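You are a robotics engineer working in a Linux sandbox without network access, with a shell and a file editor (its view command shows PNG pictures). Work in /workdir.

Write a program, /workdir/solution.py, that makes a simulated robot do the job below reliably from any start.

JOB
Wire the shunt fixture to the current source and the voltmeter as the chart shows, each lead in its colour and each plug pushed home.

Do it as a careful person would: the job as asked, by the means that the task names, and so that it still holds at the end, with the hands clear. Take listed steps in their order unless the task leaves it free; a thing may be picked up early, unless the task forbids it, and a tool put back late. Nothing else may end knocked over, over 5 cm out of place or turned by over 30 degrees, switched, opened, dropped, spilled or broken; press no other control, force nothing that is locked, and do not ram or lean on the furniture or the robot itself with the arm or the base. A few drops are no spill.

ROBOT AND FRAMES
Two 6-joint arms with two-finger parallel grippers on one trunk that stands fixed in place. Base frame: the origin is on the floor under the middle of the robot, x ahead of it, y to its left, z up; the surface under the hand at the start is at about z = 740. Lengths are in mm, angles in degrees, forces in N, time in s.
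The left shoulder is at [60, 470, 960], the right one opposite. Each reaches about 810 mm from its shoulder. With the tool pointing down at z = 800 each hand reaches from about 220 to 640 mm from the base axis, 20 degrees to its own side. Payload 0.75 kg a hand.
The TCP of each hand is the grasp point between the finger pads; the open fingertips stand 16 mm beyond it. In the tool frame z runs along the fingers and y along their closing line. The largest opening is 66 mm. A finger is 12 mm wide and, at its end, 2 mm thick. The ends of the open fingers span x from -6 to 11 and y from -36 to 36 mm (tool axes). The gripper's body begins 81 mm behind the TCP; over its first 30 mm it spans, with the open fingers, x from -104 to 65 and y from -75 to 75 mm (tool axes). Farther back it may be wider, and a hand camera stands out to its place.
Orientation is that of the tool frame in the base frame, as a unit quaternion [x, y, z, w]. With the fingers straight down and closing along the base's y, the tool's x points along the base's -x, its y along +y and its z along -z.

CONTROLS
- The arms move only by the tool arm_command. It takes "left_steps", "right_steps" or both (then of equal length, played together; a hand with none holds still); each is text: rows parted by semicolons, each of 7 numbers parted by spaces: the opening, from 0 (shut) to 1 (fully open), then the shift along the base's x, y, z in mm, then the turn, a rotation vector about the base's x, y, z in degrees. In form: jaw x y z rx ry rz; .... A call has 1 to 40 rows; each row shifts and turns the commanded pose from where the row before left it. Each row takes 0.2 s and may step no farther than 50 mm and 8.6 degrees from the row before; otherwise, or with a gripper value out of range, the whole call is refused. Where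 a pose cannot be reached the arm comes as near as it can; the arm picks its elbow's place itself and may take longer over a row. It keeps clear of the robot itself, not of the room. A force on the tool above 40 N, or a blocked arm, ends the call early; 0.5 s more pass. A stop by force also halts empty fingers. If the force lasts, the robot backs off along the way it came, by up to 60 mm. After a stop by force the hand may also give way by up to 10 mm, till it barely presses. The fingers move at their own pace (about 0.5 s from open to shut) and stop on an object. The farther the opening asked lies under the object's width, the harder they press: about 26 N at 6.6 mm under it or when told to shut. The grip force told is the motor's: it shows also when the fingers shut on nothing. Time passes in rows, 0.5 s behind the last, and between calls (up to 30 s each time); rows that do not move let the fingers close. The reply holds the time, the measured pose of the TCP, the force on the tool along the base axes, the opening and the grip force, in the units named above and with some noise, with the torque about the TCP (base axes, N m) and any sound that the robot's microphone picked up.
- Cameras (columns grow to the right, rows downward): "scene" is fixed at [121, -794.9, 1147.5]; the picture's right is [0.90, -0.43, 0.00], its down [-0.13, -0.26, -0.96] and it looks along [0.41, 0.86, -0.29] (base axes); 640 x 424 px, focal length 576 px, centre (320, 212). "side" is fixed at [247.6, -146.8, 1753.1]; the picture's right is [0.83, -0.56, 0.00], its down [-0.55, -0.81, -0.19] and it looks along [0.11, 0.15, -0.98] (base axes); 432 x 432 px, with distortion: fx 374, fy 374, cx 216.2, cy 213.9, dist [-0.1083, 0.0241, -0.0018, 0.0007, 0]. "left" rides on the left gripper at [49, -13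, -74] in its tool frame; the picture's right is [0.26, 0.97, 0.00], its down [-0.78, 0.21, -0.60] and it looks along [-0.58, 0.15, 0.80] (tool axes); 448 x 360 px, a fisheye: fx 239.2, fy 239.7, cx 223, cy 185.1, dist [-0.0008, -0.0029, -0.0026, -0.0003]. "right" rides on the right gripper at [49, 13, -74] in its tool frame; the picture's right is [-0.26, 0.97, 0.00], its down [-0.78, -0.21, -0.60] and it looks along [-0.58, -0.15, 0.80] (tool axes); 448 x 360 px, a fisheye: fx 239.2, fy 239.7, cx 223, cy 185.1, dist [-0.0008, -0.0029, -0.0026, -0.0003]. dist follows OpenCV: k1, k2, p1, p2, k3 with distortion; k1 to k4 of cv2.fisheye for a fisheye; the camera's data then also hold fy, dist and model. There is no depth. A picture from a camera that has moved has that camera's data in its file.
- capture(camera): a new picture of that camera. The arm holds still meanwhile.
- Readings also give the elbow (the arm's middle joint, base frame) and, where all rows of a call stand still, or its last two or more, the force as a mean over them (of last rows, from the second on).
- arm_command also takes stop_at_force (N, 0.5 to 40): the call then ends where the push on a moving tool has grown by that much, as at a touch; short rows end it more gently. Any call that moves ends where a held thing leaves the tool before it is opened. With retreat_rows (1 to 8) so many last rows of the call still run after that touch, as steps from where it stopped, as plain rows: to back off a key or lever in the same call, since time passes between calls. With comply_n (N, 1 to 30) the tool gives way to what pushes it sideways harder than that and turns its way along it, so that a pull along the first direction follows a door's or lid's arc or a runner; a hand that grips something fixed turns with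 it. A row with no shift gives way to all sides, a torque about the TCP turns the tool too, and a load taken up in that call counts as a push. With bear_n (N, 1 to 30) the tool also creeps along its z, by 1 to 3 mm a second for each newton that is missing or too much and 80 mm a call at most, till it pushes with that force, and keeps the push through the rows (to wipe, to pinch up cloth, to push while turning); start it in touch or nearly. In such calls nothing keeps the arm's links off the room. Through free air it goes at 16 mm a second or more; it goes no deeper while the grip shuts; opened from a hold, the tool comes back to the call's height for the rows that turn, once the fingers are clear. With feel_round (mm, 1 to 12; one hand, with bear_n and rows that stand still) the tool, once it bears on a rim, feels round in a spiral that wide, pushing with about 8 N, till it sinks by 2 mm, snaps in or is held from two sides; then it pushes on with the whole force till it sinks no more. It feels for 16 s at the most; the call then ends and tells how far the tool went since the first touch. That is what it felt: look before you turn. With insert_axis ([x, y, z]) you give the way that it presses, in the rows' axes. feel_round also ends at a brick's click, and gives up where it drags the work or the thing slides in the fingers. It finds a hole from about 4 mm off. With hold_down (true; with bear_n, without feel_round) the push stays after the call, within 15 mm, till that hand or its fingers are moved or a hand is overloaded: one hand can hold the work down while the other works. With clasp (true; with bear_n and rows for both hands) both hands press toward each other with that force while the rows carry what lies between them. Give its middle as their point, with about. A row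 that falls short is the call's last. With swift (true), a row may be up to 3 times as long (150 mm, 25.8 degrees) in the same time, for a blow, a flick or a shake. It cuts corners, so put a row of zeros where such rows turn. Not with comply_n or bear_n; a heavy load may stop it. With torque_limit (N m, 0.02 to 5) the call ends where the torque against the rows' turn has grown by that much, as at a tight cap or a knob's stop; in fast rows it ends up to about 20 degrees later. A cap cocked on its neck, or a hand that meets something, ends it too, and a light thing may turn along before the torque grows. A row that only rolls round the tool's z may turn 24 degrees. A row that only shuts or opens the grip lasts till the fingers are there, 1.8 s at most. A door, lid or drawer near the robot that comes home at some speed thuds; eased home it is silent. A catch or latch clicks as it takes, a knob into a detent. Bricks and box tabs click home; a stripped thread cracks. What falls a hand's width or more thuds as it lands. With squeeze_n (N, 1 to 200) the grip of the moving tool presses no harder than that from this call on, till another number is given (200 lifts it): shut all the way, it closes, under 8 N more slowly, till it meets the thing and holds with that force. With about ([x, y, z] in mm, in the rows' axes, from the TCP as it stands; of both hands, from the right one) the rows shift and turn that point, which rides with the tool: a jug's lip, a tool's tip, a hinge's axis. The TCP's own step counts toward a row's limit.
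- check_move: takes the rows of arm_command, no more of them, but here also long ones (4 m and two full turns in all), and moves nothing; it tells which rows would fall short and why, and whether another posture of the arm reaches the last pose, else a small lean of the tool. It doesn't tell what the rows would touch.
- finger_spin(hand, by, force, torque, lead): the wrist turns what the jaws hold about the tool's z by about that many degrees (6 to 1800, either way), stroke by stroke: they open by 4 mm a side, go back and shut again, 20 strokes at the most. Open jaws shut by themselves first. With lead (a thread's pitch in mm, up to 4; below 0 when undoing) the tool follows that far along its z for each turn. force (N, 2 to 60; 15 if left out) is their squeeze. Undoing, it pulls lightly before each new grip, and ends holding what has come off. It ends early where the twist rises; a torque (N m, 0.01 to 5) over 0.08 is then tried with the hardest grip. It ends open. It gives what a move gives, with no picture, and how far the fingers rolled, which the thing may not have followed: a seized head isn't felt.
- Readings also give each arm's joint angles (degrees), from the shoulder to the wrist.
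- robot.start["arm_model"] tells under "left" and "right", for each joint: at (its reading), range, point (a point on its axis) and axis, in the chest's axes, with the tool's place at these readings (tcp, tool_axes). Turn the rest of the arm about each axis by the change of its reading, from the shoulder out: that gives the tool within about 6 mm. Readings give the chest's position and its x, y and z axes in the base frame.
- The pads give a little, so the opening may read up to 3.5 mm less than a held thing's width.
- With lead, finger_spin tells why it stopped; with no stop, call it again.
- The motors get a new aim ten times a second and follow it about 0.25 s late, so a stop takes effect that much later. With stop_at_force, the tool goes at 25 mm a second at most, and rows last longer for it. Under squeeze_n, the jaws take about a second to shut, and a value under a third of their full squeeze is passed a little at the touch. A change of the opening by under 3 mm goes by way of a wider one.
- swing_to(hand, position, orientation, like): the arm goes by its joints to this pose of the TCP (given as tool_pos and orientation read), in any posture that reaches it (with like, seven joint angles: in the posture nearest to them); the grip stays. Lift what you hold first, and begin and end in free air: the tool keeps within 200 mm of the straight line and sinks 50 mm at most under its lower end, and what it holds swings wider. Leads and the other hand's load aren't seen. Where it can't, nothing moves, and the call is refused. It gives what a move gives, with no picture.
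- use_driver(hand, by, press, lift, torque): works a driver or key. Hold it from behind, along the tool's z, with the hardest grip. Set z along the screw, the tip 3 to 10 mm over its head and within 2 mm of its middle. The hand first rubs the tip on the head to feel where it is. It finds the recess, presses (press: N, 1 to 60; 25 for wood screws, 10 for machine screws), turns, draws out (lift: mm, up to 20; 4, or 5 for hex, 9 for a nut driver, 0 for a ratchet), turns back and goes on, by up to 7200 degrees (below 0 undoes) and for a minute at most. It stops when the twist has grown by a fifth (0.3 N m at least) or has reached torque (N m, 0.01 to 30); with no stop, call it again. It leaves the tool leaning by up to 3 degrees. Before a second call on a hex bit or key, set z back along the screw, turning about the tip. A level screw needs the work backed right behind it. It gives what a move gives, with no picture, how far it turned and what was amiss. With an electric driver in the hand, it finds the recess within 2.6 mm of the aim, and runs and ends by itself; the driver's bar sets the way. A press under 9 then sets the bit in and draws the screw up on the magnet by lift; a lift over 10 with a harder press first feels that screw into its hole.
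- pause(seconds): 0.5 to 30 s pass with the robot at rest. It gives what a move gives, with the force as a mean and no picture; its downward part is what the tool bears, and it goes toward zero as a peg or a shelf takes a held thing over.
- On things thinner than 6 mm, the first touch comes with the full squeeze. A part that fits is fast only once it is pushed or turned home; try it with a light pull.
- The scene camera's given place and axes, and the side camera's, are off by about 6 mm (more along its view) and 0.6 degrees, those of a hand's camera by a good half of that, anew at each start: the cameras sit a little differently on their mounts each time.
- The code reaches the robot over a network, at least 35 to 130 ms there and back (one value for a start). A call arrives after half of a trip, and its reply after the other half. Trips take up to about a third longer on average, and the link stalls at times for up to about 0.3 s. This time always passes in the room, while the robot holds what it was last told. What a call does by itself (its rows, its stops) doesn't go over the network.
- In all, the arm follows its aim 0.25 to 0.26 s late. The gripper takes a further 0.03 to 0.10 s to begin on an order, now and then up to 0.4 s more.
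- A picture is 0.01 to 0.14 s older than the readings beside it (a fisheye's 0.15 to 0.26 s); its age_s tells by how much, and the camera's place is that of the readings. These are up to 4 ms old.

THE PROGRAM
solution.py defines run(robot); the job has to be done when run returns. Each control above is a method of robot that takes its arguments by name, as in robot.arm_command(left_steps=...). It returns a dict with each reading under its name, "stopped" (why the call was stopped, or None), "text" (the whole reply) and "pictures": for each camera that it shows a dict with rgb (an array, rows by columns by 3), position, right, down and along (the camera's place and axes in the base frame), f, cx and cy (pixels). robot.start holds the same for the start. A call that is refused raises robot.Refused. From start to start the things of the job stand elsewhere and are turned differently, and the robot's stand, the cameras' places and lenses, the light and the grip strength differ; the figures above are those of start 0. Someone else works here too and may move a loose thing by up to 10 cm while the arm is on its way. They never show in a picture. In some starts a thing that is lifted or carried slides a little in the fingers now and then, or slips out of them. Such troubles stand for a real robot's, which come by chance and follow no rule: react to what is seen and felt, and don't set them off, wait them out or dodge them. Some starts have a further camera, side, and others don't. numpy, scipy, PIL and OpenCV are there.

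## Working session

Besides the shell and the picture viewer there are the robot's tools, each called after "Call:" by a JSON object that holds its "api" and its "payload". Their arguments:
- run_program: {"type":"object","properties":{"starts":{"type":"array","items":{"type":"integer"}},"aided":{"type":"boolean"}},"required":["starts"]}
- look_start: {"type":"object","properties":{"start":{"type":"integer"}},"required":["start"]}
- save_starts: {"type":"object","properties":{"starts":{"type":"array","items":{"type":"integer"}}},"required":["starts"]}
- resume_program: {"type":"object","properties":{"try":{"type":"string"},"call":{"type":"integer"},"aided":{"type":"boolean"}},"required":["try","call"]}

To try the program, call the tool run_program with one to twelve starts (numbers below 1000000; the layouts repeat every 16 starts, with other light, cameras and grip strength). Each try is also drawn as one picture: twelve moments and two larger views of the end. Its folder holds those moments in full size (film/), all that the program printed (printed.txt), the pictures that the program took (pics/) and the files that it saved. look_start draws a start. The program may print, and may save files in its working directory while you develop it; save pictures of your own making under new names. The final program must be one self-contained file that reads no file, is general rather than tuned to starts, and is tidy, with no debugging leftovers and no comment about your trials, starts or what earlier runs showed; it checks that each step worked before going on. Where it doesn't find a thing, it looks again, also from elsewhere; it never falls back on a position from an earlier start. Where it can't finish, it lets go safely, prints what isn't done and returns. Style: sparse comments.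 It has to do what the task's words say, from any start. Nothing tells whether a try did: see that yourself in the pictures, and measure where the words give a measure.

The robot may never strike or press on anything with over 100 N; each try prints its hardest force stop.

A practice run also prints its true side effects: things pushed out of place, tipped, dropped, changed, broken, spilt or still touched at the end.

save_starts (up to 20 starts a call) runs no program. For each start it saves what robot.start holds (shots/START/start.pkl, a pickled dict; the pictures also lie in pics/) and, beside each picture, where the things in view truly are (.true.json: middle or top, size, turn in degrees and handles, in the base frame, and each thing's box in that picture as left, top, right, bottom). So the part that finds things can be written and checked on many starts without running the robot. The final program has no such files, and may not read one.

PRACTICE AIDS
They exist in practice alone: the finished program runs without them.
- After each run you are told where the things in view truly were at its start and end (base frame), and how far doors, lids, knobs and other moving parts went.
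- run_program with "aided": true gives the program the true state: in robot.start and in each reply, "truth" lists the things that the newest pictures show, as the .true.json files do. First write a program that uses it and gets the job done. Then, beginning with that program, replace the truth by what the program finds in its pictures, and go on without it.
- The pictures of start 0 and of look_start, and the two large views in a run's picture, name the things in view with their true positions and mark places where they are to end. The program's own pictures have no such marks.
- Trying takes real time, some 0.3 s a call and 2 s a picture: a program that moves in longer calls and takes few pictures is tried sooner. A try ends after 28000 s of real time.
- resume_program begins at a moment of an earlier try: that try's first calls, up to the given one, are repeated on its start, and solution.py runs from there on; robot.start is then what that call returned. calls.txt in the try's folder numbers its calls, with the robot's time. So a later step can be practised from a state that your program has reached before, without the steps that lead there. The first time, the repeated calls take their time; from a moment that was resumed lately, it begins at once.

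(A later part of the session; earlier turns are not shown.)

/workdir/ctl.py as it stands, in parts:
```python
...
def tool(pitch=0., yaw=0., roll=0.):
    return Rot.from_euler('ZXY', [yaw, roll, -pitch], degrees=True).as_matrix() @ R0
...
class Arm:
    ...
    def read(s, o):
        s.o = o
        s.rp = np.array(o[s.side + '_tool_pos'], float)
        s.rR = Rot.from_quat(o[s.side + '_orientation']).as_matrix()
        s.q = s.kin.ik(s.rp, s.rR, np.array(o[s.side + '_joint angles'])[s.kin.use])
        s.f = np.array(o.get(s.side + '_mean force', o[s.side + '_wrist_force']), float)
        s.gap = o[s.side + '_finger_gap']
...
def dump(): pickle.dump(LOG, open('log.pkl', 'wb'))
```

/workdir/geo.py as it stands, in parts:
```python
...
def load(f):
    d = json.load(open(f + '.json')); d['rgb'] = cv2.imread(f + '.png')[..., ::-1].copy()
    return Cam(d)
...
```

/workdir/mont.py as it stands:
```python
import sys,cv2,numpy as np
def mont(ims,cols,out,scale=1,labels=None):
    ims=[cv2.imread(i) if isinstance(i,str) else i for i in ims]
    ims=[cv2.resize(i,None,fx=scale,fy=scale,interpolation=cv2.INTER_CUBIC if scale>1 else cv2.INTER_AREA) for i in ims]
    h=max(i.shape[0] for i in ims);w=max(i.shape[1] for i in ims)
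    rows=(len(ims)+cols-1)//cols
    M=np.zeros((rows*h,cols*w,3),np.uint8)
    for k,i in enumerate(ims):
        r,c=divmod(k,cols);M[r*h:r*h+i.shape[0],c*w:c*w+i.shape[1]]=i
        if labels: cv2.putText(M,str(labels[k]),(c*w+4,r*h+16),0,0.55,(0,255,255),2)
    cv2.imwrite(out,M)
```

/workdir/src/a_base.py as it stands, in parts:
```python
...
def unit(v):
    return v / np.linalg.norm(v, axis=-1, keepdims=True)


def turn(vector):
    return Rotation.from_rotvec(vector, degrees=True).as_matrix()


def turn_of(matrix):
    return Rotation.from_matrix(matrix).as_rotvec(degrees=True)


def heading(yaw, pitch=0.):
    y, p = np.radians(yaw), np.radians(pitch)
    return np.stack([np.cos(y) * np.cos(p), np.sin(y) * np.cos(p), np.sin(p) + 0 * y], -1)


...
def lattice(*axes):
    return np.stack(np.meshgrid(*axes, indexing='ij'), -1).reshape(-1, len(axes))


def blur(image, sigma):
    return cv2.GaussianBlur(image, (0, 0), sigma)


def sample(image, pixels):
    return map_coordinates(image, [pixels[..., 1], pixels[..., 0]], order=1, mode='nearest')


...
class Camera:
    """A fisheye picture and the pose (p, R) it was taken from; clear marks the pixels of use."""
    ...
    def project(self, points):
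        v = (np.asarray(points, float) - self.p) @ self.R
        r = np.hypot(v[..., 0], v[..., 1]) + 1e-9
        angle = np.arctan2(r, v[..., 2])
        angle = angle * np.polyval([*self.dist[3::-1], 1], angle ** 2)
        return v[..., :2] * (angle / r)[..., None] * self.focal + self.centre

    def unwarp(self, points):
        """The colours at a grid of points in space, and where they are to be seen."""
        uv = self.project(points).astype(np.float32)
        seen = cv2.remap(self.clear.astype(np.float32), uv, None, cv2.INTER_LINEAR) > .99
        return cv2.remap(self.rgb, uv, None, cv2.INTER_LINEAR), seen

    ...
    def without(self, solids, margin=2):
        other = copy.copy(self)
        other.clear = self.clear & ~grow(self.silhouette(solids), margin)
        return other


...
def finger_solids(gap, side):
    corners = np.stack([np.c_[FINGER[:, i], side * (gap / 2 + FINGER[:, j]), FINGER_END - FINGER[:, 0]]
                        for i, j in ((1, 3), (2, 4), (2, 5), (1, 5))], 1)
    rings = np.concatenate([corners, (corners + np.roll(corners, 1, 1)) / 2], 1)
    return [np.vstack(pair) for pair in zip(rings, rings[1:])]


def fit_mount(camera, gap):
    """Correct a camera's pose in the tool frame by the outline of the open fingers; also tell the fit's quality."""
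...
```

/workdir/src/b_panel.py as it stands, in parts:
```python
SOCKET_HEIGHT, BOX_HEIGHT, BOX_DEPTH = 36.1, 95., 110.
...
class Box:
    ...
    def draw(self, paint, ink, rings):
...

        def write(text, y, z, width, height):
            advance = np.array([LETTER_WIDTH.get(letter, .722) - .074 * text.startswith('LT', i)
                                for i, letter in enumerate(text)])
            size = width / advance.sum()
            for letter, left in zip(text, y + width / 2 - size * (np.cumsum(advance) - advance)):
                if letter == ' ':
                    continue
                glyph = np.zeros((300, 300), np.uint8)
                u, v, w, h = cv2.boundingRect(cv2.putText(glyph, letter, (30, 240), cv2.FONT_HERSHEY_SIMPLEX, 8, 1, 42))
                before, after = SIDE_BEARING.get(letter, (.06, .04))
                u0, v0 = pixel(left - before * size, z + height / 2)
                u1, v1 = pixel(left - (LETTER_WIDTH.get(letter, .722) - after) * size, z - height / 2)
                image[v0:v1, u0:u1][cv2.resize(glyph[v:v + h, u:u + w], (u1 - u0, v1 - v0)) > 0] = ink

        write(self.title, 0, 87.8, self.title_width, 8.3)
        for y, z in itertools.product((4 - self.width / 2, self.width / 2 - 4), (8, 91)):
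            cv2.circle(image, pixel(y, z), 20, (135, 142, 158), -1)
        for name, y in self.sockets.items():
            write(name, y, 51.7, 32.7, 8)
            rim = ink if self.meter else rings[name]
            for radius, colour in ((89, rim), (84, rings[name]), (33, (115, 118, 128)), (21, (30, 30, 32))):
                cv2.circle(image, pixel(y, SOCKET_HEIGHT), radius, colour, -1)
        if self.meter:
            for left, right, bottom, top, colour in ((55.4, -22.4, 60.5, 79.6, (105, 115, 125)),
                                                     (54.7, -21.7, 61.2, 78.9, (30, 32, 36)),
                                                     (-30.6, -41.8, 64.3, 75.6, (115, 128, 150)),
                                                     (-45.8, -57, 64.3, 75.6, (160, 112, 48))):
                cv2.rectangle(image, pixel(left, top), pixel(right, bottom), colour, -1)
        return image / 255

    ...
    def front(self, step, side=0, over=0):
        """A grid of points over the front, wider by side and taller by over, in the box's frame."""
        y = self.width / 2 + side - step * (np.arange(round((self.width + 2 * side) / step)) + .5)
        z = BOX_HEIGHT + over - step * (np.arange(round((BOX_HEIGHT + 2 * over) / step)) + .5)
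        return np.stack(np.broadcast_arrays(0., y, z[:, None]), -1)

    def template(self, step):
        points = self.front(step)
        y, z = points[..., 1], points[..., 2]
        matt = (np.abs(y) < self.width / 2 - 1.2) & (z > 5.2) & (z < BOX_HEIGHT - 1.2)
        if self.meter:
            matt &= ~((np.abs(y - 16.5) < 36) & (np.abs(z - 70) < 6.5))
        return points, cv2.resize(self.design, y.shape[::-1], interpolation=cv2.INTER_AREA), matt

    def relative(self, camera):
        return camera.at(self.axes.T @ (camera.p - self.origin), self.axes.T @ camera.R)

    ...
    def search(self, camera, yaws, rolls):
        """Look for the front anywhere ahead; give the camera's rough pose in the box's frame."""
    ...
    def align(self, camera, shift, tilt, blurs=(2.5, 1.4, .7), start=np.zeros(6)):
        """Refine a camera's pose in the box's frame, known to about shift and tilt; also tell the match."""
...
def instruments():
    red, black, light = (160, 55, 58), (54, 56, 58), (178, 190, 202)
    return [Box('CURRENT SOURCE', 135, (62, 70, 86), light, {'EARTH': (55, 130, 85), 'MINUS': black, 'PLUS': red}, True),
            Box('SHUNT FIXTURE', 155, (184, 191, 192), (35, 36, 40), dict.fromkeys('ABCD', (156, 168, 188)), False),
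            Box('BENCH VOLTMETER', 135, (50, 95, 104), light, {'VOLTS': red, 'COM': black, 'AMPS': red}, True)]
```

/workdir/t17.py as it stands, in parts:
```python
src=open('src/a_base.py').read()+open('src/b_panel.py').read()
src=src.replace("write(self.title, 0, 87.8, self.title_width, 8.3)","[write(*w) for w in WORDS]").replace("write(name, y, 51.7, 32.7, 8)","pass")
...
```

View /workdir/v/a.png

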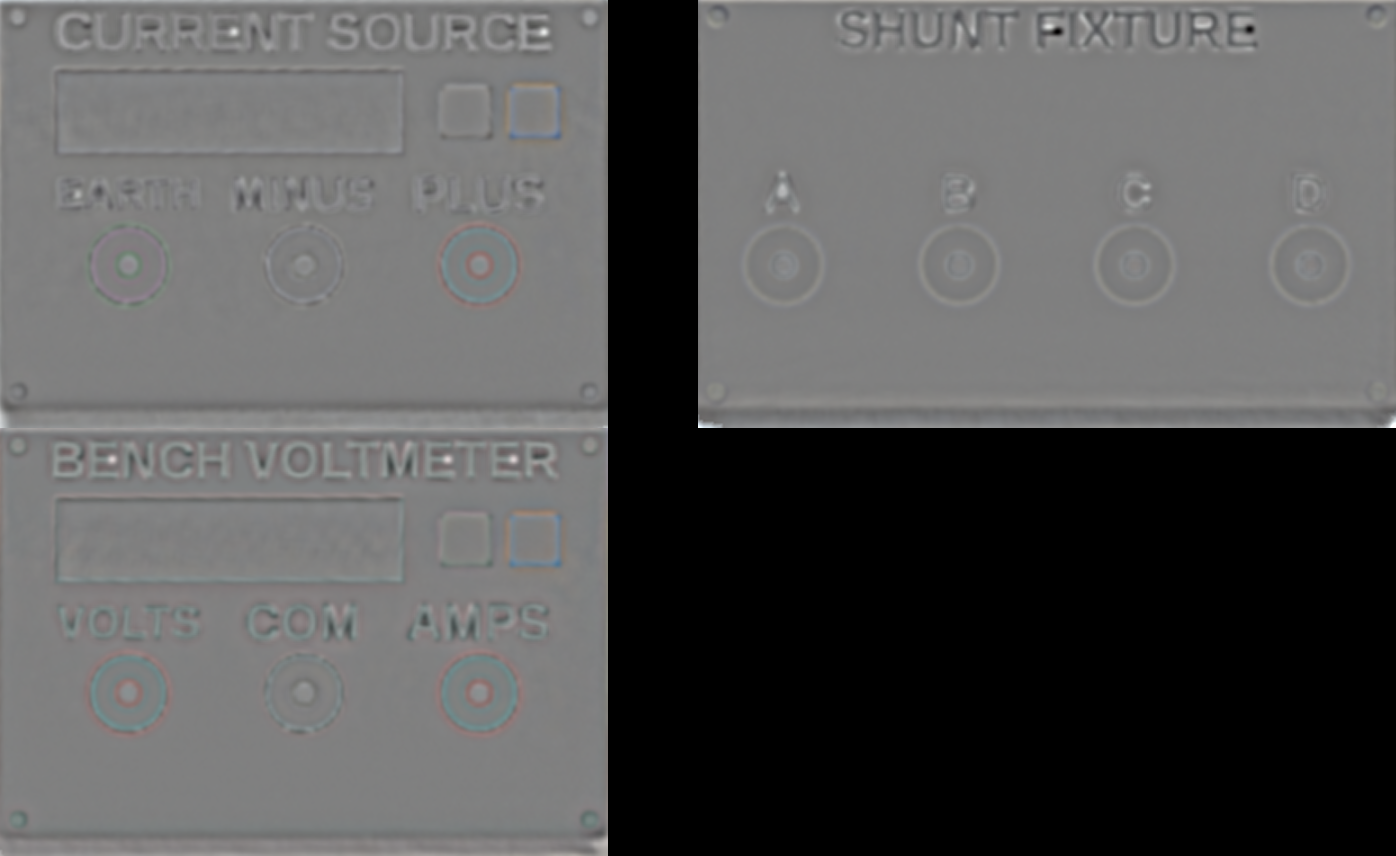

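```bash
cd /workdir; python3 - <<'E'
s=open('src/b_panel.py').read()
s=s.replace("def write(text, y, z, width, height):","def write(text, y, z, size, room):")
s=s.replace("            size = width / advance.sum()\n","            size = min(size, room / advance.sum())\n            z += 0 if self.meter else .3\n")
s=s.replace("y + width / 2 - size * (np.cumsum(advance) - advance)","y + size * (advance.sum() / 2 - np.cumsum(advance) + advance)")
s=s.replace("z + height / 2","z + .367 * size").replace("z - height / 2","z - .367 * size")
s=s.replace("write(self.title, 0, 87.8, self.title_width, 8.3)","write(self.title, 0, 87.9, 11.7, 113.3)").replace("write(name, y, 51.7, 32.7, 8)","write(name, y + .15, 51.85, 11.05, 32.1)")
s=s.replace("(55.4, -22.4, 60.5, 79.6,","(55.3, -22.3, 60.7, 79.8,").replace("(54.7, -21.7, 61.2, 78.9,","(54.7, -21.7, 61.3, 79.2,").replace("64.3, 75.6","64.5, 75.8")
open('src/b_panel.py','w').write(s)
E
cat > src/d_arm.py <<'E'
class Chain:
    """Kinematics of an arm's six moving joints."""
    USED = [0, 1, 3, 4, 5, 6]

    def __init__(self, start, side):
        model = start['arm_model'][side]
        chest, axes = np.array(start['chest position']), np.array(start['chest axes'])
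        self.zero, self.range = (np.array(model[k], float)[self.USED] for k in ('at', 'range'))
        self.points = chest + np.array(model['point'])[self.USED] @ axes
        self.axes = unit(np.array(model['axis'])[self.USED] @ axes)
        self.tcp = chest + np.array(model['tcp']) @ axes
        self.tool = Rotation.from_matrix((np.array(model['tool_axes']) @ axes).T).as_matrix()

    def forward(self, q):
        """Position, axes and Jacobian (per degree) of the tool."""
        R, t, points, axes = np.eye(3), np.zeros(3), [], []
        for point, axis, step in zip(self.points, self.axes, turn(self.axes * (q - self.zero)[:, None])):
            points.append(R @ point + t)
            axes.append(R @ axis)
            R, t = R @ step, t + R @ (point - step @ point)
        p, axes = R @ self.tcp + t, np.array(axes)
        return p, R @ self.tool, np.hstack([np.radians(np.cross(axes, p - points)), axes]).T

    def inverse(self, p, R, q):
        for _ in range(40):
            at, axes, jacobian = self.forward(q)
            step = np.linalg.solve(jacobian, np.r_[p - at, turn_of(R @ axes.T)])
            q = q + step * min(1, 15 / (np.abs(step).max() + 1e-9))
            if np.abs(step).max() < 1e-3:
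                break
        return q


E
cat > off.py <<'E'
import pickle,time,sys,glob,os
exec(''.join(open(f).read() for f in sorted(glob.glob('/workdir/src/[a-d]*.py'))))
from mont import mont
np.set_printoptions(precision=2, suppress=True, linewidth=200)
def oldviews(run):
    L=pickle.load(open(f'runs/{run}/log.pkl','rb'));st=L[0][1];M={};out=[];B={}
    for s in ('left','right'):
        n=Camera(st['pictures'][s]);R=Rotation.from_quat(st[s+'_orientation']).as_matrix();n=n.at(R.T@(n.p-st[s+'_tool_pos']),R.T@n.R)
        for e in L:
            if e[:3]==('cap',s,'f66'): n.rgb=Camera(e[3]['pictures'][s]).rgb
        M[s]=(n,*fit_mount(n,st[s+'_finger_gap']),Chain(st,s))
    last=st
    for e in L:
        if e[0]=='cmd': last=e[4]
        if e[0]=='cap' and e[1] in M:
            s=e[1];c=Camera(e[3]['pictures'][s]);n,m,_,k=M[s];Rt=c.R@n.R.T;pt=c.p-Rt@n.p;gap=last[s+'_finger_gap']
            c=c.at(m.p,m.R).without(finger_solids(gap,1)+finger_solids(gap,-1));v,u=np.indices(c.clear.shape);c.clear&=np.hypot(u-c.centre[0],v-c.centre[1])<243
            c=c.at(pt+Rt@m.p,Rt@m.R);c.side=s;c.tag=e[2];c.truth=e[3].get('truth');c.mount=m;c.chain=k;c.gap=gap;c.q=k.inverse(pt,Rt,np.array(last[s+'_joint angles'])[k.USED]);out.append(c)
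            for t in c.truth or []:
                i={'current source':0,'shunt fixture':1,'bench voltmeter':2}.get(t['name'])
                if i is not None: B.setdefault(i,(np.r_[t['centre'][:2],740]-55*heading(t['yaw']+90),t['yaw']+90))
    return out,B,st,M
E
cat > t18.py <<'E'
from off import *
boxes=instruments();OBS={}
for k in (1,2,4,6,9,12):
    vs,B,st,M=oldviews(f'008_start{k}');print(k,'mount q',[round(M[s][2],2) for s in M])
    for c in vs:
        if c.tag[0]=='f': continue
        for i,b in enumerate(boxes):
            b.origin,b.yaw=B[i]
            if abs(b.origin[1]-c.p[1])>70: continue
            t=time.time();r=b.search(c,(-7,0,7),(-6,0,6));t1=time.time()-t;r2,m=b.align(r,15,6);tr=b.relative(c)
            print(k,c.side,c.tag,i,'search',r.p-r2.p,turn_of(r.R@r2.R.T),'final',r2.p-tr.p,turn_of(r2.R@tr.R.T),round(m,2),round(t1,1),round(time.time()-t-t1,1),flush=True)
            OBS.setdefault(k,[]).append((c.side,c.q,c.chain,c.mount.p,c.mount.R,i,r2.p,r2.R,B[i],c.tag))
pickle.dump(OBS,open('obs2.pkl','wb'))
E
python3 t18.py > t18.txt; head -40 t18.txt; awk '{print $(NF-2)}' t18.txt | sort -n | head -12 | xargs
```

```text
1 mount q [np.float32(0.99), np.float32(0.99)]
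1 left survey 0 search [ -5.35 -28.41   4.63] [2.54 0.12 5.55] final [-7.63 -2.4   5.37] [-2.54  0.06  2.45] 0.93 1.7 0.4
1 left survey 1 search [  6.18 -23.39  -3.68] [2.64 0.15 4.47] final [-6.93 -4.29  5.68] [-2.64  0.01  2.53] 0.96 1.9 0.5
1 left panel 1 search [-4.06  7.08 -1.03] [-2.73 -1.1  -1.49] final [-7.4  -3.54  5.03] [-3.27  1.02  1.55] 0.97 1.7 0.5
1 left panel 1 search [-4.93 31.02 -4.26] [-2.97 -1.34 -8.72] final [-7.66 -3.23  6.26] [-3.12  1.42  1.8 ] 0.97 2.1 0.3
1 left panel 0 search [ -6.35 -24.72  -4.1 ] [ 3.2  -1.01  6.17] final [-9.   -2.67  4.1 ] [-3.12  1.23  1.83] 0.94 1.7 0.3
1 left panel 0 search [ -7.27 -22.19  -2.57] [ 3.16 -1.13  5.98] final [-8.91 -2.12  4.57] [-3.07  1.35  2.02] 0.94 1.8 0.5
1 left panel 0 search [ -8.44 -44.42   0.9 ] [ 3.13 -0.49 12.96] final [-9.87 -1.33  3.1 ] [-3.03  0.89  2.04] 0.94 1.7 0.4
1 right survey 2 search [ 7.39 -2.84  9.42] [ 1.6   2.6  -0.64] final [-4.32  5.56  2.58] [-1.6  -2.6   0.64] 0.94 1.6 0.3
1 right survey 1 search [ 6.59 -5.65  9.34] [1.43 2.48 0.34] final [-3.64  5.95  4.66] [-1.43 -2.48 -0.34] 0.96 1.7 0.5
1 right panel 1 search [3.09 0.32 5.02] [ 0.62  1.82 -0.85] final [-5.43  7.1   4.98] [-0.62 -1.82  0.85] 0.97 1.6 0.4
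1 right panel 1 search [-5.18 -0.22  7.46] [ 0.75  1.7  -0.78] final [-5.39  7.49  4.54] [-0.75 -1.7   0.78] 0.97 1.8 0.4
1 right panel 2 search [-3.33  5.32  8.67] [ 0.65  2.33 -1.5 ] final [-6.03  8.75  1.33] [-0.65 -2.33  1.5 ] 0.94 1.6 0.3
1 right panel 2 search [ -3.95 -17.34   6.41] [0.63 1.93 5.21] final [-5.39  7.51  1.59] [-0.74 -1.89  1.79] 0.95 1.9 0.4
1 right panel 2 search [-4.27  4.    5.39] [ 0.76  1.44 -1.92] final [-4.59  6.59  2.61] [-0.76 -1.44  1.92] 0.95 1.6 0.4
2 mount q [np.float32(1.0), np.float32(1.0)]
2 left survey 0 search [-12.87 -44.39   5.72] [ 5.02 -0.77  8.38] final [-1.83  2.32  6.28] [ 1.04  1.   -1.44] 0.93 1.4 0.3
2 left survey 1 search [-10.14  -3.76   0.63] [-1.07 -1.1   1.43] final [-1.92  3.58  7.37] [ 1.07  1.1  -1.43] 0.97 1.4 0.4
2 left panel 1 search [-4.75 18.39 -3.44] [-1.5  -1.23 -5.8 ] final [-0.9   3.66  5.44] [ 1.42  1.31 -1.2 ] 0.97 1.4 0.3
2 left panel 1 search [-9.02 -2.84 -4.04] [-1.51 -1.65  1.03] final [-0.46  4.11  6.04] [ 1.51  1.65 -1.03] 0.97 1.4 0.3
2 left panel 0 search [-12.1   17.31   0.51] [-1.51 -0.69 -5.92] final [-0.43  1.98  3.49] [ 1.46  0.78 -1.07] 0.92 1.4 0.3
2 left panel 0 search [-6.5  19.38 -1.45] [-1.62 -0.81 -6.17] final [0.01 2.3  3.45] [ 1.56  0.9  -0.83] 0.93 1.4 0.3
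2 left panel 0 search [-6.4  20.76 -0.18] [-1.73 -0.34 -6.38] final [-0.37  2.81  2.18] [ 1.71  0.45 -0.62] 0.93 1.8 0.4
2 right survey 2 search [11.85 -8.94 21.99] [0.67 6.18 2.23] final [-9.67 13.64  0.01] [-0.88 -6.15  1.77] 0.93 1.6 0.4
2 right survey 1 search [19.33 -2.38 20.75] [ 0.71  6.43 -0.2 ] final [-9.73 14.92  1.25] [-0.71 -6.43  0.2 ] 0.96 2.0 0.6
2 right panel 1 search [ 3.44  8.14 15.52] [-0.52  4.77 -2.63] final [-13.56  17.71   4.48] [ 0.52 -4.77  2.63] 0.97 1.5 0.4
2 right panel 1 search [ 2.93  9.23 13.87] [-0.41  4.16 -3.2 ] final [-13.36  17.33   4.13] [ 0.41 -4.16  3.2 ] 0.97 1.6 0.5
2 right panel 2 search [-0.38  2.23 13.07] [-0.96  4.31 -0.27] final [-15.07  18.38   0.93] [ 0.81 -4.34  4.27] 0.93 1.5 0.2
2 right panel 2 search [ 2.29  0.18 10.71] [-0.67  3.66 -0.32] final [-14.18  17.95   1.29] [ 0.54 -3.68  4.32] 0.93 1.4 0.3
2 right panel 2 search [-7.23  1.22 11.87] [-0.57  2.91 -0.59] final [-13.49  16.82   2.13] [ 0.47 -2.93  4.59] 0.93 1.3 0.3
4 mount q [np.float32(0.99), np.float32(0.97)]
4 left survey 0 search [ -6.45 -13.49   9.51] [2.01 1.03 2.33] final [-10.22  -5.43   6.49] [-2.03 -0.99 -0.33] 0.93 1.5 0.4
4 left survey 1 search [-1.98 -5.76  6.18] [ 2.11  0.72 -0.05] final [-10.7   -6.34   7.82] [-2.11 -0.72  0.05] 0.96 1.6 0.3
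4 left panel 1 search [-2.41 -4.29 -2.14] [ 2.23 -0.63  0.96] final [-11.58  -5.46   8.14] [-2.23  0.63 -0.96] 0.97 1.5 0.3
4 left panel 0 search [ -4.17 -12.41  -0.19] [ 2.28 -0.42  3.03] final [-12.33  -6.65   6.19] [-2.27  0.46 -1.03] 0.94 1.4 0.3
4 left panel 0 search [ -5.75 -32.23   1.24] [2.16 0.02 9.79] final [-13.25  -6.45   4.76] [-2.15  0.15 -0.79] 0.94 1.4 0.3
4 left panel 0 search [-14.17  -9.77   4.96] [2.11 0.31 3.16] final [-13.76  -4.35   3.04] [-2.12 -0.28 -1.16] 0.94 1.7 0.3
4 right survey 1 search [11.26 19.58  7.78] [-2.85  2.87 -3.76] final [-11.46  12.1    6.22] [ 3.02 -2.69 -3.23] 0.95 1.7 0.4
4 right survey 1 search [  3.81 -19.01  12.94] [2.32 2.66 3.38] final [-14.26  12.9    7.06] [ 3.68 -2.83 -3.23] 0.95 1.6 0.6
4 right panel 1 search [-0.68 -5.    7.95] [0.94 1.83 1.46] final [-18.    15.54   6.05] [ 5.06 -1.9  -1.36] 0.97 1.6 0.3
q q q q q q 0.89 0.91 0.92 0.93 0.93 0.93
```

```bash
cd /workdir; cat > t19.py <<'E'
from off import *
boxes=instruments();OBS={}
tp0=Box.template
SC=[np.ones(3)]
def tp(self,step):
    p,d,m=tp0(self,step);return (p-[0,0,36.1])*SC[0]+[0,0,36.1],d,m
Box.template=tp
for run in [f'008_start{k}' for k in (1,2,4,6,9,12)]+['003_start0','003_start3']:
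    vs,B,st,M=oldviews(run)
    for c in vs:
        if c.tag and c.tag[0]=='f' and c.tag[1].isdigit(): continue
        for i in B:
            b=boxes[i];b.origin,b.yaw=B[i];tr=b.relative(c)
            if abs(tr.p[1])>70 or np.linalg.norm(tr.p)>370 or tr.unwarp(b.front(2.))[1].mean()<.45: continue
            SC[0]=np.ones(3);r=b.search(c,(b.yaw,),(-4,0,4));r,m=b.align(r,15,6);r,m=b.align(r,30,10,(.7,))
            if m<.85: continue
            D=[]
            for sc in ([1,1,1.005],):
                SC[0]=np.array(sc);r2,_=b.align(r,30,10,(.7,.7));D.append(np.r_[r2.p-r.p,turn_of(r2.R@r.R.T)]*2)
            D.append(np.r_[(r.p-[0,0,36.1])*.01,0,0,0])
            R=b.axes@r.R@c.mount.R.T;p=b.origin+b.axes@r.p-R@c.mount.p;tp_,tR,J=c.chain.forward(c.q)
            D=np.array(D).T;D[:3]-=np.radians(np.cross(D[3:].T,R@c.mount.p)).T
            OBS.setdefault((run,c.side),[]).append((i,B[i],tp_,tR,p,R,J,D,r.p))
pickle.dump(OBS,open('obs2.pkl','wb'))
E
time python3 t19.py
cat > t20.py <<'E'
from off import *
O=pickle.load(open('obs2.pkl','rb'))
def boxJ(n,b,p):
    M=np.zeros((6,3));M[0,0]=M[1,1]=1;M[5,2]=1;M[:3,2]=np.cross([0,0,1.],p-b[0])*np.pi/180
    return np.hstack([M*(n==k) for k in range(3)])
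W=np.array([1,1,1,2,2,2.]);keys=list(O);print(sum(map(len,O.values())),O[keys[0]][0][7].T,O[keys[0]][3][7].T)
def feats(tR,J,nm,D):
    g=-J[2]*180/np.pi/400
    return np.c_[np.array([-D[:,0]*(nm==k) for k in range(3)]).T,-D[:,1],np.eye(6)[:,2],J[:,1]*g[1],J[:,2]*g[2],J[:,4]*g[4],np.r_[tR[:,2],0,0,0],np.r_[tR[:,0],0,0,0],np.r_[0,0,0,tR[:,1]]]
for use in ([],[0,1,2],[0,1,2,3],[0,1,2,3,4],[0,1,2,3,5,6,7],[0,1,2,3,8,9,10],list(range(11))):
    rows=[];ys=[];n=len(keys)
    for i,key in enumerate(keys):
        for nm,b,tp,tR,p,R,J,D,rp in O[key]:
            A=np.zeros((6,15*n+len(use)));A[:,15*i:15*i+6]=J;A[:,15*i+6:15*i+15]=boxJ(nm,b,p);A[:,15*n:]=feats(tR,J,nm,D)[:,use]
            rows.append(A*W[:,None]);ys.append(np.r_[p-tp,turn_of(R@tR.T)]*W)
    A=np.vstack(rows);y=np.concatenate(ys);P=np.diag(np.r_[np.tile(np.r_[[.2]*6,[2]*9],n),[.01]*len(use)])
    x=np.linalg.lstsq(np.vstack([A,P]),np.r_[y,np.zeros(len(P))],rcond=None)[0];r=(y-A@x).reshape(-1,6)/W
    d=x[:15*n].reshape(n,15)
    print(use,r.std(0),x[15*n:],'\n    off',d[:,:6].mean(0),d[:,:6].std(0))
E
python3 t20.py
```

```text
206 [[ 0.95  0.02  1.97 -0.01  0.67 -0.  ]
 [-2.05 -0.06  1.79  0.    0.    0.  ]] [[-0.25  0.4   2.64 -0.06  1.31 -0.25]
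 [-1.77  0.21  0.77  0.    0.    0.  ]]
[] [0.61 0.58 1.13 0.17 0.35 0.2 ] [] 
    off [ 0.43 -0.81  0.58  0.24 -0.01 -0.75] [1.27 0.51 0.84 2.72 1.78 3.66]
[0, 1, 2] [0.45 0.63 1.1  0.11 0.2  0.13] [-0.41 -0.71 -0.2 ] 
    off [ 0.6  -0.6   0.53 -0.38 -0.03  0.01] [1.25 0.51 0.85 2.61 1.79 3.61]
[0, 1, 2, 3] [0.27 0.35 0.38 0.1  0.18 0.11] [-0.46 -1.01 -0.26 -2.5 ] 
    off [ 0.27  0.09 -0.07 -0.71 -0.22  0.06] [1.2  0.5  0.84 2.6  1.79 3.6 ]
[0, 1, 2, 3, 4] [0.27 0.36 0.38 0.1  0.18 0.11] [-0.47 -1.01 -0.27 -2.51 -0.12] 
    off [ 0.27  0.08 -0.07 -0.72 -0.21  0.06] [1.2  0.5  0.84 2.6  1.79 3.6 ]
[0, 1, 2, 3, 5, 6, 7] [0.26 0.36 0.37 0.1  0.18 0.11] [-0.48 -1.01 -0.28 -2.51 -0.01 -0.27 -0.27] 
    off [ 0.28  0.12  0.09 -0.72 -0.18  0.09] [1.21 0.51 0.84 2.61 1.79 3.6 ]
[0, 1, 2, 3, 8, 9, 10] [0.26 0.35 0.38 0.1  0.18 0.11] [-0.5  -1.04 -0.31 -2.34 -0.24  0.64 -0.05] 
    off [ 0.23  0.11 -0.14 -0.68 -0.19 -0.01] [1.21 0.51 0.84 2.6  1.79 3.6 ]
[0, 1, 2, 3, 4, 5, 6, 7, 8, 9, 10] [0.26 0.35 0.38 0.1  0.18 0.11] [-0.52 -1.04 -0.33 -2.27  0.54 -0.08 -0.21 -0.73 -0.33  1.12 -0.05] 
    off [ 0.21  0.31 -0.09 -0.69 -0.14  0.  ] [1.21 0.51 0.85 2.61 1.8  3.6 ]
real	4m11.952s
user	6m12.488s
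sys	0m2.312s
```

```bash
cd /workdir; python3 - <<'E'
s=open('src/b_panel.py').read()
for a,b in [("39. *","38. *"),("            z += 0 if self.meter else .3\n",""),("0, 87.9, 11.7, 113.3","0, 86.4, 11.4, 110.4"),("y + .15, 51.85, 11.05, 32.1","y + .15, 51.45, 10.77, 31.3"),
("(4 - self.width / 2, self.width / 2 - 4), (8, 91)","(5.75 - self.width / 2, self.width / 2 - 5.75), (8.9, 89.2)"),("(89, rim), (84, rings[name]), (33,","(87, rim), (82, rings[name]), (32,"),
("55.3, -22.3, 60.7, 79.8","53.9, -21.7, 60, 78.5"),("54.7, -21.7, 61.3, 79.2","53.3, -21.1, 60.6, 77.9"),("-30.6, -41.8, 64.5, 75.8","-29.8, -40.7, 63.7, 74.6"),("-45.8, -57, 64.5, 75.8","-44.6, -55.5, 63.7, 74.6"),
("self.width / 2 - 1.2) & (z > 5.2) & (z < BOX_HEIGHT - 1.2)","self.width / 2 - 2.8) & (z > 6) & (z < BOX_HEIGHT - 2.8)"),("np.abs(y - 16.5) < 36) & (np.abs(z - 70) < 6.5","np.abs(y - 16) < 35) & (np.abs(z - 69.2) < 6.3")]:
    assert a in s,a;s=s.replace(a,b)
open('src/b_panel.py','w').write(s)
E
sed -i 's/r=b.search(c,(b.yaw,),(-4,0,4))/r=b.search(c,(b.yaw,),(0,))/' t19.py; (OMP_NUM_THREADS=1 python3 t19.py; python3 t20.py) > t20.txt 2>&1 &
cat > src/c_plug.py <<'E'
TINT = {'red': (1, -.5, -.5), 'blue': (-.5, -.5, 1), 'yellow': (.5, .5, -1), 'black': (-.6, -.6, -.6)}


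def plug_solids(centre, axis, tail=0.):
    """Body and neck of a plug, with its pin and so much cable."""
    across = unit(np.cross(axis, [.01, .02, 1]))
    ring = heading(np.arange(0, 360, 30.)) @ np.array([across, np.cross(axis, across), axis])
    parts = ((-BODY, BODY, RADIUS), (-NECK, -BODY, NECK_RADII[0]), (-NECK - tail, TIP, CABLE_RADIUS))
    return [np.vstack([centre + s * axis + radius * ring for s in (a, b)]) for a, b, radius in parts]


def plug_pose(x):
    return x[..., :3], heading(x[..., 3], x[..., 4])


class PlugFinder:
    """Fits the outline of a plug, x = (middle of the body, yaw, pitch), to a picture."""

    def __init__(self, camera, colour):
        self.camera = camera
        self.tint = blur((np.sqrt(camera.rgb) if colour == 'black' else camera.rgb) @ np.float32(TINT[colour]), .7)
        self.grey = blur(camera.rgb.mean(2), .7)
        self.clear = camera.clear.astype(np.float32)

    def outline(self, x):
        """Visible outline points as rows: along, radius, angle from the camera, outward along, outward across, on pin."""
        centre, axis = plug_pose(x)
        eye = self.camera.p - centre
        along = eye @ axis
        distance = np.linalg.norm(eye - along * axis)
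        sides = ([(s, RADIUS, 0) for s in np.linspace(1 - BODY, BODY - 1, 11)]
                 + [(s, np.interp(-s, (BODY, NECK), NECK_RADII), 0) for s in np.linspace(1 - NECK, -BODY - 2, 5)]
                 + [(-NECK - s, CABLE_RADIUS, 0) for s in (2, 3.5, 5)]
                 + [(TIP - s, PIN_RADIUS, 1) for s in np.linspace(2.5, 11, 5)])
        rows = [(s, r, k * np.arccos(min(r / distance, 1)), 0, 1, pin) for s, r, pin in sides for k in (-1, 1)]
        for s, r, pin, angles in ((BODY, RADIUS, 0, np.linspace(-1.2, 1.2, 9)), (TIP - .5, .9, 1, (-.7, 0, .7)),
                                  (-BODY, RADIUS, 0, (-1.35, -1.2, -1.05, -.9, .9, 1.05, 1.2, 1.35)),
                                  (-NECK, NECK_RADII[1], 0, (-1.15, 1.15))):
            rows += [(s, r, a + np.pi * ((along - s) * s > 0), np.sign(s) * np.cos(a), abs(np.sin(a)) / 2, pin)
                     for a in angles]
        rows = np.array(rows)
        points = self.surface(x, rows)[0]
        sight = points[:, None] - centre + unit(self.camera.p - points)[:, None] * np.arange(.5, 40, .5)[:, None]
        s = sight @ axis
        radius = np.interp(s, [-45, -44, -NECK - .1, -NECK, -BODY - .1, -BODY, BODY, BODY + .1, TIP - 2, TIP - 1],
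                           [-1, CABLE_RADIUS, CABLE_RADIUS, *NECK_RADII[::-1], RADIUS, RADIUS, PIN_RADIUS, PIN_RADIUS, -1])
        return rows[(np.linalg.norm(sight - s[..., None] * axis, axis=-1) > radius - .1).all(1)]

    def surface(self, x, rows):
        """Points, tangents and outward directions of the outline rows."""
        centre, axis = plug_pose(x)
        eye = self.camera.p - centre
        facing = unit(eye - (eye * axis).sum(-1, keepdims=True) * axis)
        centre, axis, facing, across = (v[..., None, :] for v in (centre, axis, facing, np.cross(axis, facing)))
        s, r, angle, out_along, out_across = (rows[:, i, None] for i in range(5))
        cos, sin = np.cos(angle), np.sin(angle)
        return (centre + s * axis + r * (cos * facing + sin * across),
                np.where(out_along == 0, axis, cos * across - sin * facing), out_along * axis + out_across * sin * across)

    def pixels(self, x, rows):
        points, tangents, outward = self.surface(x, rows)
        uv = self.camera.project(points)
        normal = unit(self.camera.project(points + .1 * tangents) - uv)[..., ::-1] * [1, -1]
        return uv, normal * np.sign(((self.camera.project(points + .1 * outward) - uv) * normal).sum(-1, keepdims=True))

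    def edge(self, uv, normal, on_pin, half):
        inner, outer = uv - half * normal, uv + half * normal
        step = np.where(on_pin > 0, np.abs(sample(self.grey, inner) - sample(self.grey, outer)),
                        sample(self.tint, inner) - sample(self.tint, outer))
        return step * (sample(self.clear, uv) > .99)

    def search(self, x, changes):
        rows = self.outline(x)
        normal = self.pixels(x, rows)[1]
        uv = self.camera.project(self.surface(x + changes, rows)[0])
        return x + changes[np.tanh(self.edge(uv, normal, rows[:, 5], 1.5) / .15).mean(1).argmax()]

    def refine(self, x, expected, spread):
        """The fitted pose, and the share of its visible outline that lies on an edge."""
        prior = np.diag(np.array(spread, float) ** -2)
        for reach in (3, 2, 1.5):
            rows = self.outline(x)
            uv, normal = self.pixels(x, rows)
            steps, every = np.arange(-reach, reach + .01, .1), np.arange(len(rows))
            edge = self.edge(uv[:, None] + steps[:, None] * normal[:, None], normal[:, None], rows[:, 5:], .8)
            near = (edge * np.exp(-.5 * (steps / reach) ** 2)).argmax(1)
            peak = np.where(np.abs(np.arange(len(steps)) - near[:, None]) <= 4, edge, -1).argmax(1)
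            strength = np.clip(edge[every, peak] / .06, 0, 1) * (peak > 0) * (peak < len(steps) - 1)
            found = uv + steps[peak][:, None] * normal
            for _ in range(3):
                trials = x + np.vstack([np.zeros(5), .01 * np.eye(5)])
                misfit = ((self.camera.project(self.surface(trials, rows)[0]) - found) * normal).sum(-1)
                slope, misfit = (misfit[1:] - misfit[0]) / .01, misfit[0]
                weighted = slope * (strength * (1 - .4 * rows[:, 5])) ** 2 / (.36 + misfit ** 2)
                x = x - np.linalg.solve(weighted @ slope.T + prior, weighted @ misfit + prior @ (x - expected))
        visible = sample(self.clear, uv) > .99
        self.dbg = (found, strength, misfit)  #D
        return x, np.sum(strength * (np.abs(misfit) < 1)) / max(visible.sum(), .6 * len(rows))


class TableMap:
    """What a picture shows on the table, seen from above with 1 mm to a cell."""

    def __init__(self, camera, middle, half):
        self.camera = camera
        self.corner = np.r_[np.subtract(middle[:2], half), TABLE + RADIUS]
        shape = 2 * half[0] + 1, 2 * half[1] + 1
        self.points = self.corner + lattice(range(shape[0]), range(shape[1]), [0]).reshape(*shape, 3)
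        rgb, self.seen = camera.unwarp(self.points)
        self.seen &= np.linalg.norm(self.points - camera.p, axis=-1) < 400
        grey = rgb.mean(2)
        plain = self.seen & (np.ptp(rgb, axis=2) < .25 * grey)
        plain &= grey > .6 * (np.percentile(grey[plain], 70) if plain.any() else 0)
        weight = cv2.resize(plain.astype(np.float32), None, fx=.25, fy=.25, interpolation=cv2.INTER_AREA)[..., None]
        small = cv2.resize(rgb * plain[..., None], None, fx=.25, fy=.25, interpolation=cv2.INTER_AREA)
        table = ((blur(small, 5) + .001 * small.sum((0, 1)) / (weight.sum() + 1e-6))
                 / (blur(weight, 5)[..., None] + .001))
        ratio = rgb / (cv2.resize(table, shape[::-1]) + .01)
        top = ratio.max(2) + .05
        red, green, blue = (ratio / top[..., None]).transpose(2, 0, 1)
        tints = {'red': red - np.maximum(green, blue), 'blue': np.minimum(blue - red, 2 * (blue - green)),
                 'yellow': np.minimum(green - blue, 1.5 * (green - .62 * red)), 'black': .75 - top}
        self.paint = {colour: np.clip((tint - .1) / .17, 0, 1) * self.seen for colour, tint in tints.items()}
        self.paint['black'] *= 1 - np.maximum(self.paint['red'], self.paint['blue']) * np.clip(top / .15 - 2, 0, 1)
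        self.taken = np.max(list(self.paint.values()), axis=0)

    def plugs(self, colour):
        """Plugs of a colour that lie on the table, as (x, quality), the surest first."""
        cells = lattice(*[np.arange(-42., 43, 2)] * 2).reshape(43, 43, 2)
        paint = cv2.resize(self.paint[colour].astype(np.float32), None, fx=.5, fy=.5, interpolation=cv2.INTER_AREA)
        yaws, scores = np.arange(-180, 180, 7.5), []
        for yaw in yaws:
            s, r = cells @ heading(yaw)[:2], np.abs(cells @ heading(yaw + 90)[:2])
            parts = (((np.abs(s) < 14) & (r < 4.6), .8), ((s > -34) & (s < -16) & (r < 2), .2),
                     ((np.abs(s) < 16) & (r > 9) & (r < 13), -.5), ((s > 21) & (s < 30) & (r < 6), -.25),
                     ((s > -38) & (s < -24) & (r > 5) & (r < 9), -.25))
            scores.append(cv2.filter2D(paint, -1, sum(w * part / part.sum() for part, w in parts).astype(np.float32)))
        best, score = np.argmax(scores, axis=0), np.max(scores, axis=0)
        finder, found = PlugFinder(self.camera, colour), []
        for _ in range(6):
            cell = np.unravel_index(score.argmax(), score.shape)
            if score[cell] < .45:
                break
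            x = np.r_[self.corner + [2 * cell[0] + .5, 2 * cell[1] + .5, 0], yaws[best[cell]], 0]
            offset = self.points[::2, ::2][:len(score), :score.shape[1]] - x[:3]
            score[(np.abs(offset @ heading(x[3])) < 22) & (np.abs(offset @ heading(x[3] + 90)) < 6)] = 0
            changes = lattice(np.arange(-4, 4.1), np.arange(-3, 3.1), [0], np.arange(-9, 9.1, 3), [0])
            x, quality = finder.refine(finder.search(x, changes), x, (8, 8, 1.5, 15, 3))
            if quality > .45:
                found.append((x, quality))
        return distinct(found)


def distinct(plugs):
    kept = []
    for x, quality in sorted(plugs, key=lambda plug: -plug[1]):
        offsets = [(x[:3] - other[:3]) @ turn([0, 0, other[3]]) for other, _ in kept]
        if not any(abs(along) < 25 and abs(across) < 8 for along, across, _ in offsets):
            kept.append((x, quality))
    return kept


E
wait; cat t20.txt
```

```text
199 [[ 0.94  0.03  1.9  -0.01  0.68 -0.  ]
 [-2.   -0.06  1.74  0.    0.    0.  ]] [[-0.34  0.28  2.5  -0.05  1.29 -0.18]
 [-1.73  0.2   0.72  0.    0.    0.  ]]
[] [1.48 6.55 0.94 0.44 0.53 0.64] [] 
    off [ 0.37  0.07 -0.09 -0.96  0.09  0.61] [1.26 0.51 0.83 2.99 2.32 3.85]
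[0, 1, 2] [1.6  6.53 1.03 0.45 0.51 0.61] [-0.07 -0.18  0.08] 
    off [ 0.4   0.1  -0.09 -1.06  0.08  0.73] [1.25 0.5  0.83 2.93 2.34 3.83]
[0, 1, 2, 3] [1.7  6.42 1.23 0.45 0.51 0.58] [-0.07 -0.29  0.12 -1.94] 
    off [ 0.12  0.57 -0.53 -1.18 -0.06  0.59] [1.21 0.5  0.82 2.92 2.34 3.82]
[0, 1, 2, 3, 4] [1.86 6.26 1.37 0.44 0.54 0.57] [ -1.08  -0.5   -0.94  -2.97 -14.65] 
    off [ 0.04 -0.79 -0.64 -1.19  0.92 -0.14] [1.22 0.46 0.79 2.96 2.34 3.77]
[0, 1, 2, 3, 5, 6, 7] [1.77 6.31 1.15 0.45 0.52 0.57] [-0.47 -0.31 -0.35 -3.82 -2.4   6.82 -8.72] 
    off [-0.21  4.07 -5.73 -1.35 -0.05  0.38] [1.19 0.49 0.82 2.98 2.33 3.71]
[0, 1, 2, 3, 8, 9, 10] [1.85 6.23 1.22 0.46 0.51 0.59] [-0.29 -0.3  -0.11 -4.71  9.73 -6.16  0.46] 
    off [ 0.69 -0.35  0.52 -1.9  -0.12  1.56] [1.2  0.46 0.75 2.96 2.29 3.68]
[0, 1, 2, 3, 4, 5, 6, 7, 8, 9, 10] [1.93 6.14 1.22 0.42 0.52 0.56] [ -0.72  -0.28  -0.66  -6.31 -30.03  -0.38   4.57  -5.01  -5.26 -12.91   0.73] 
    off [ 0.47 -1.2  -2.86 -1.72  0.9   0.48] [1.16 0.49 0.76 2.93 2.27 3.61]
```

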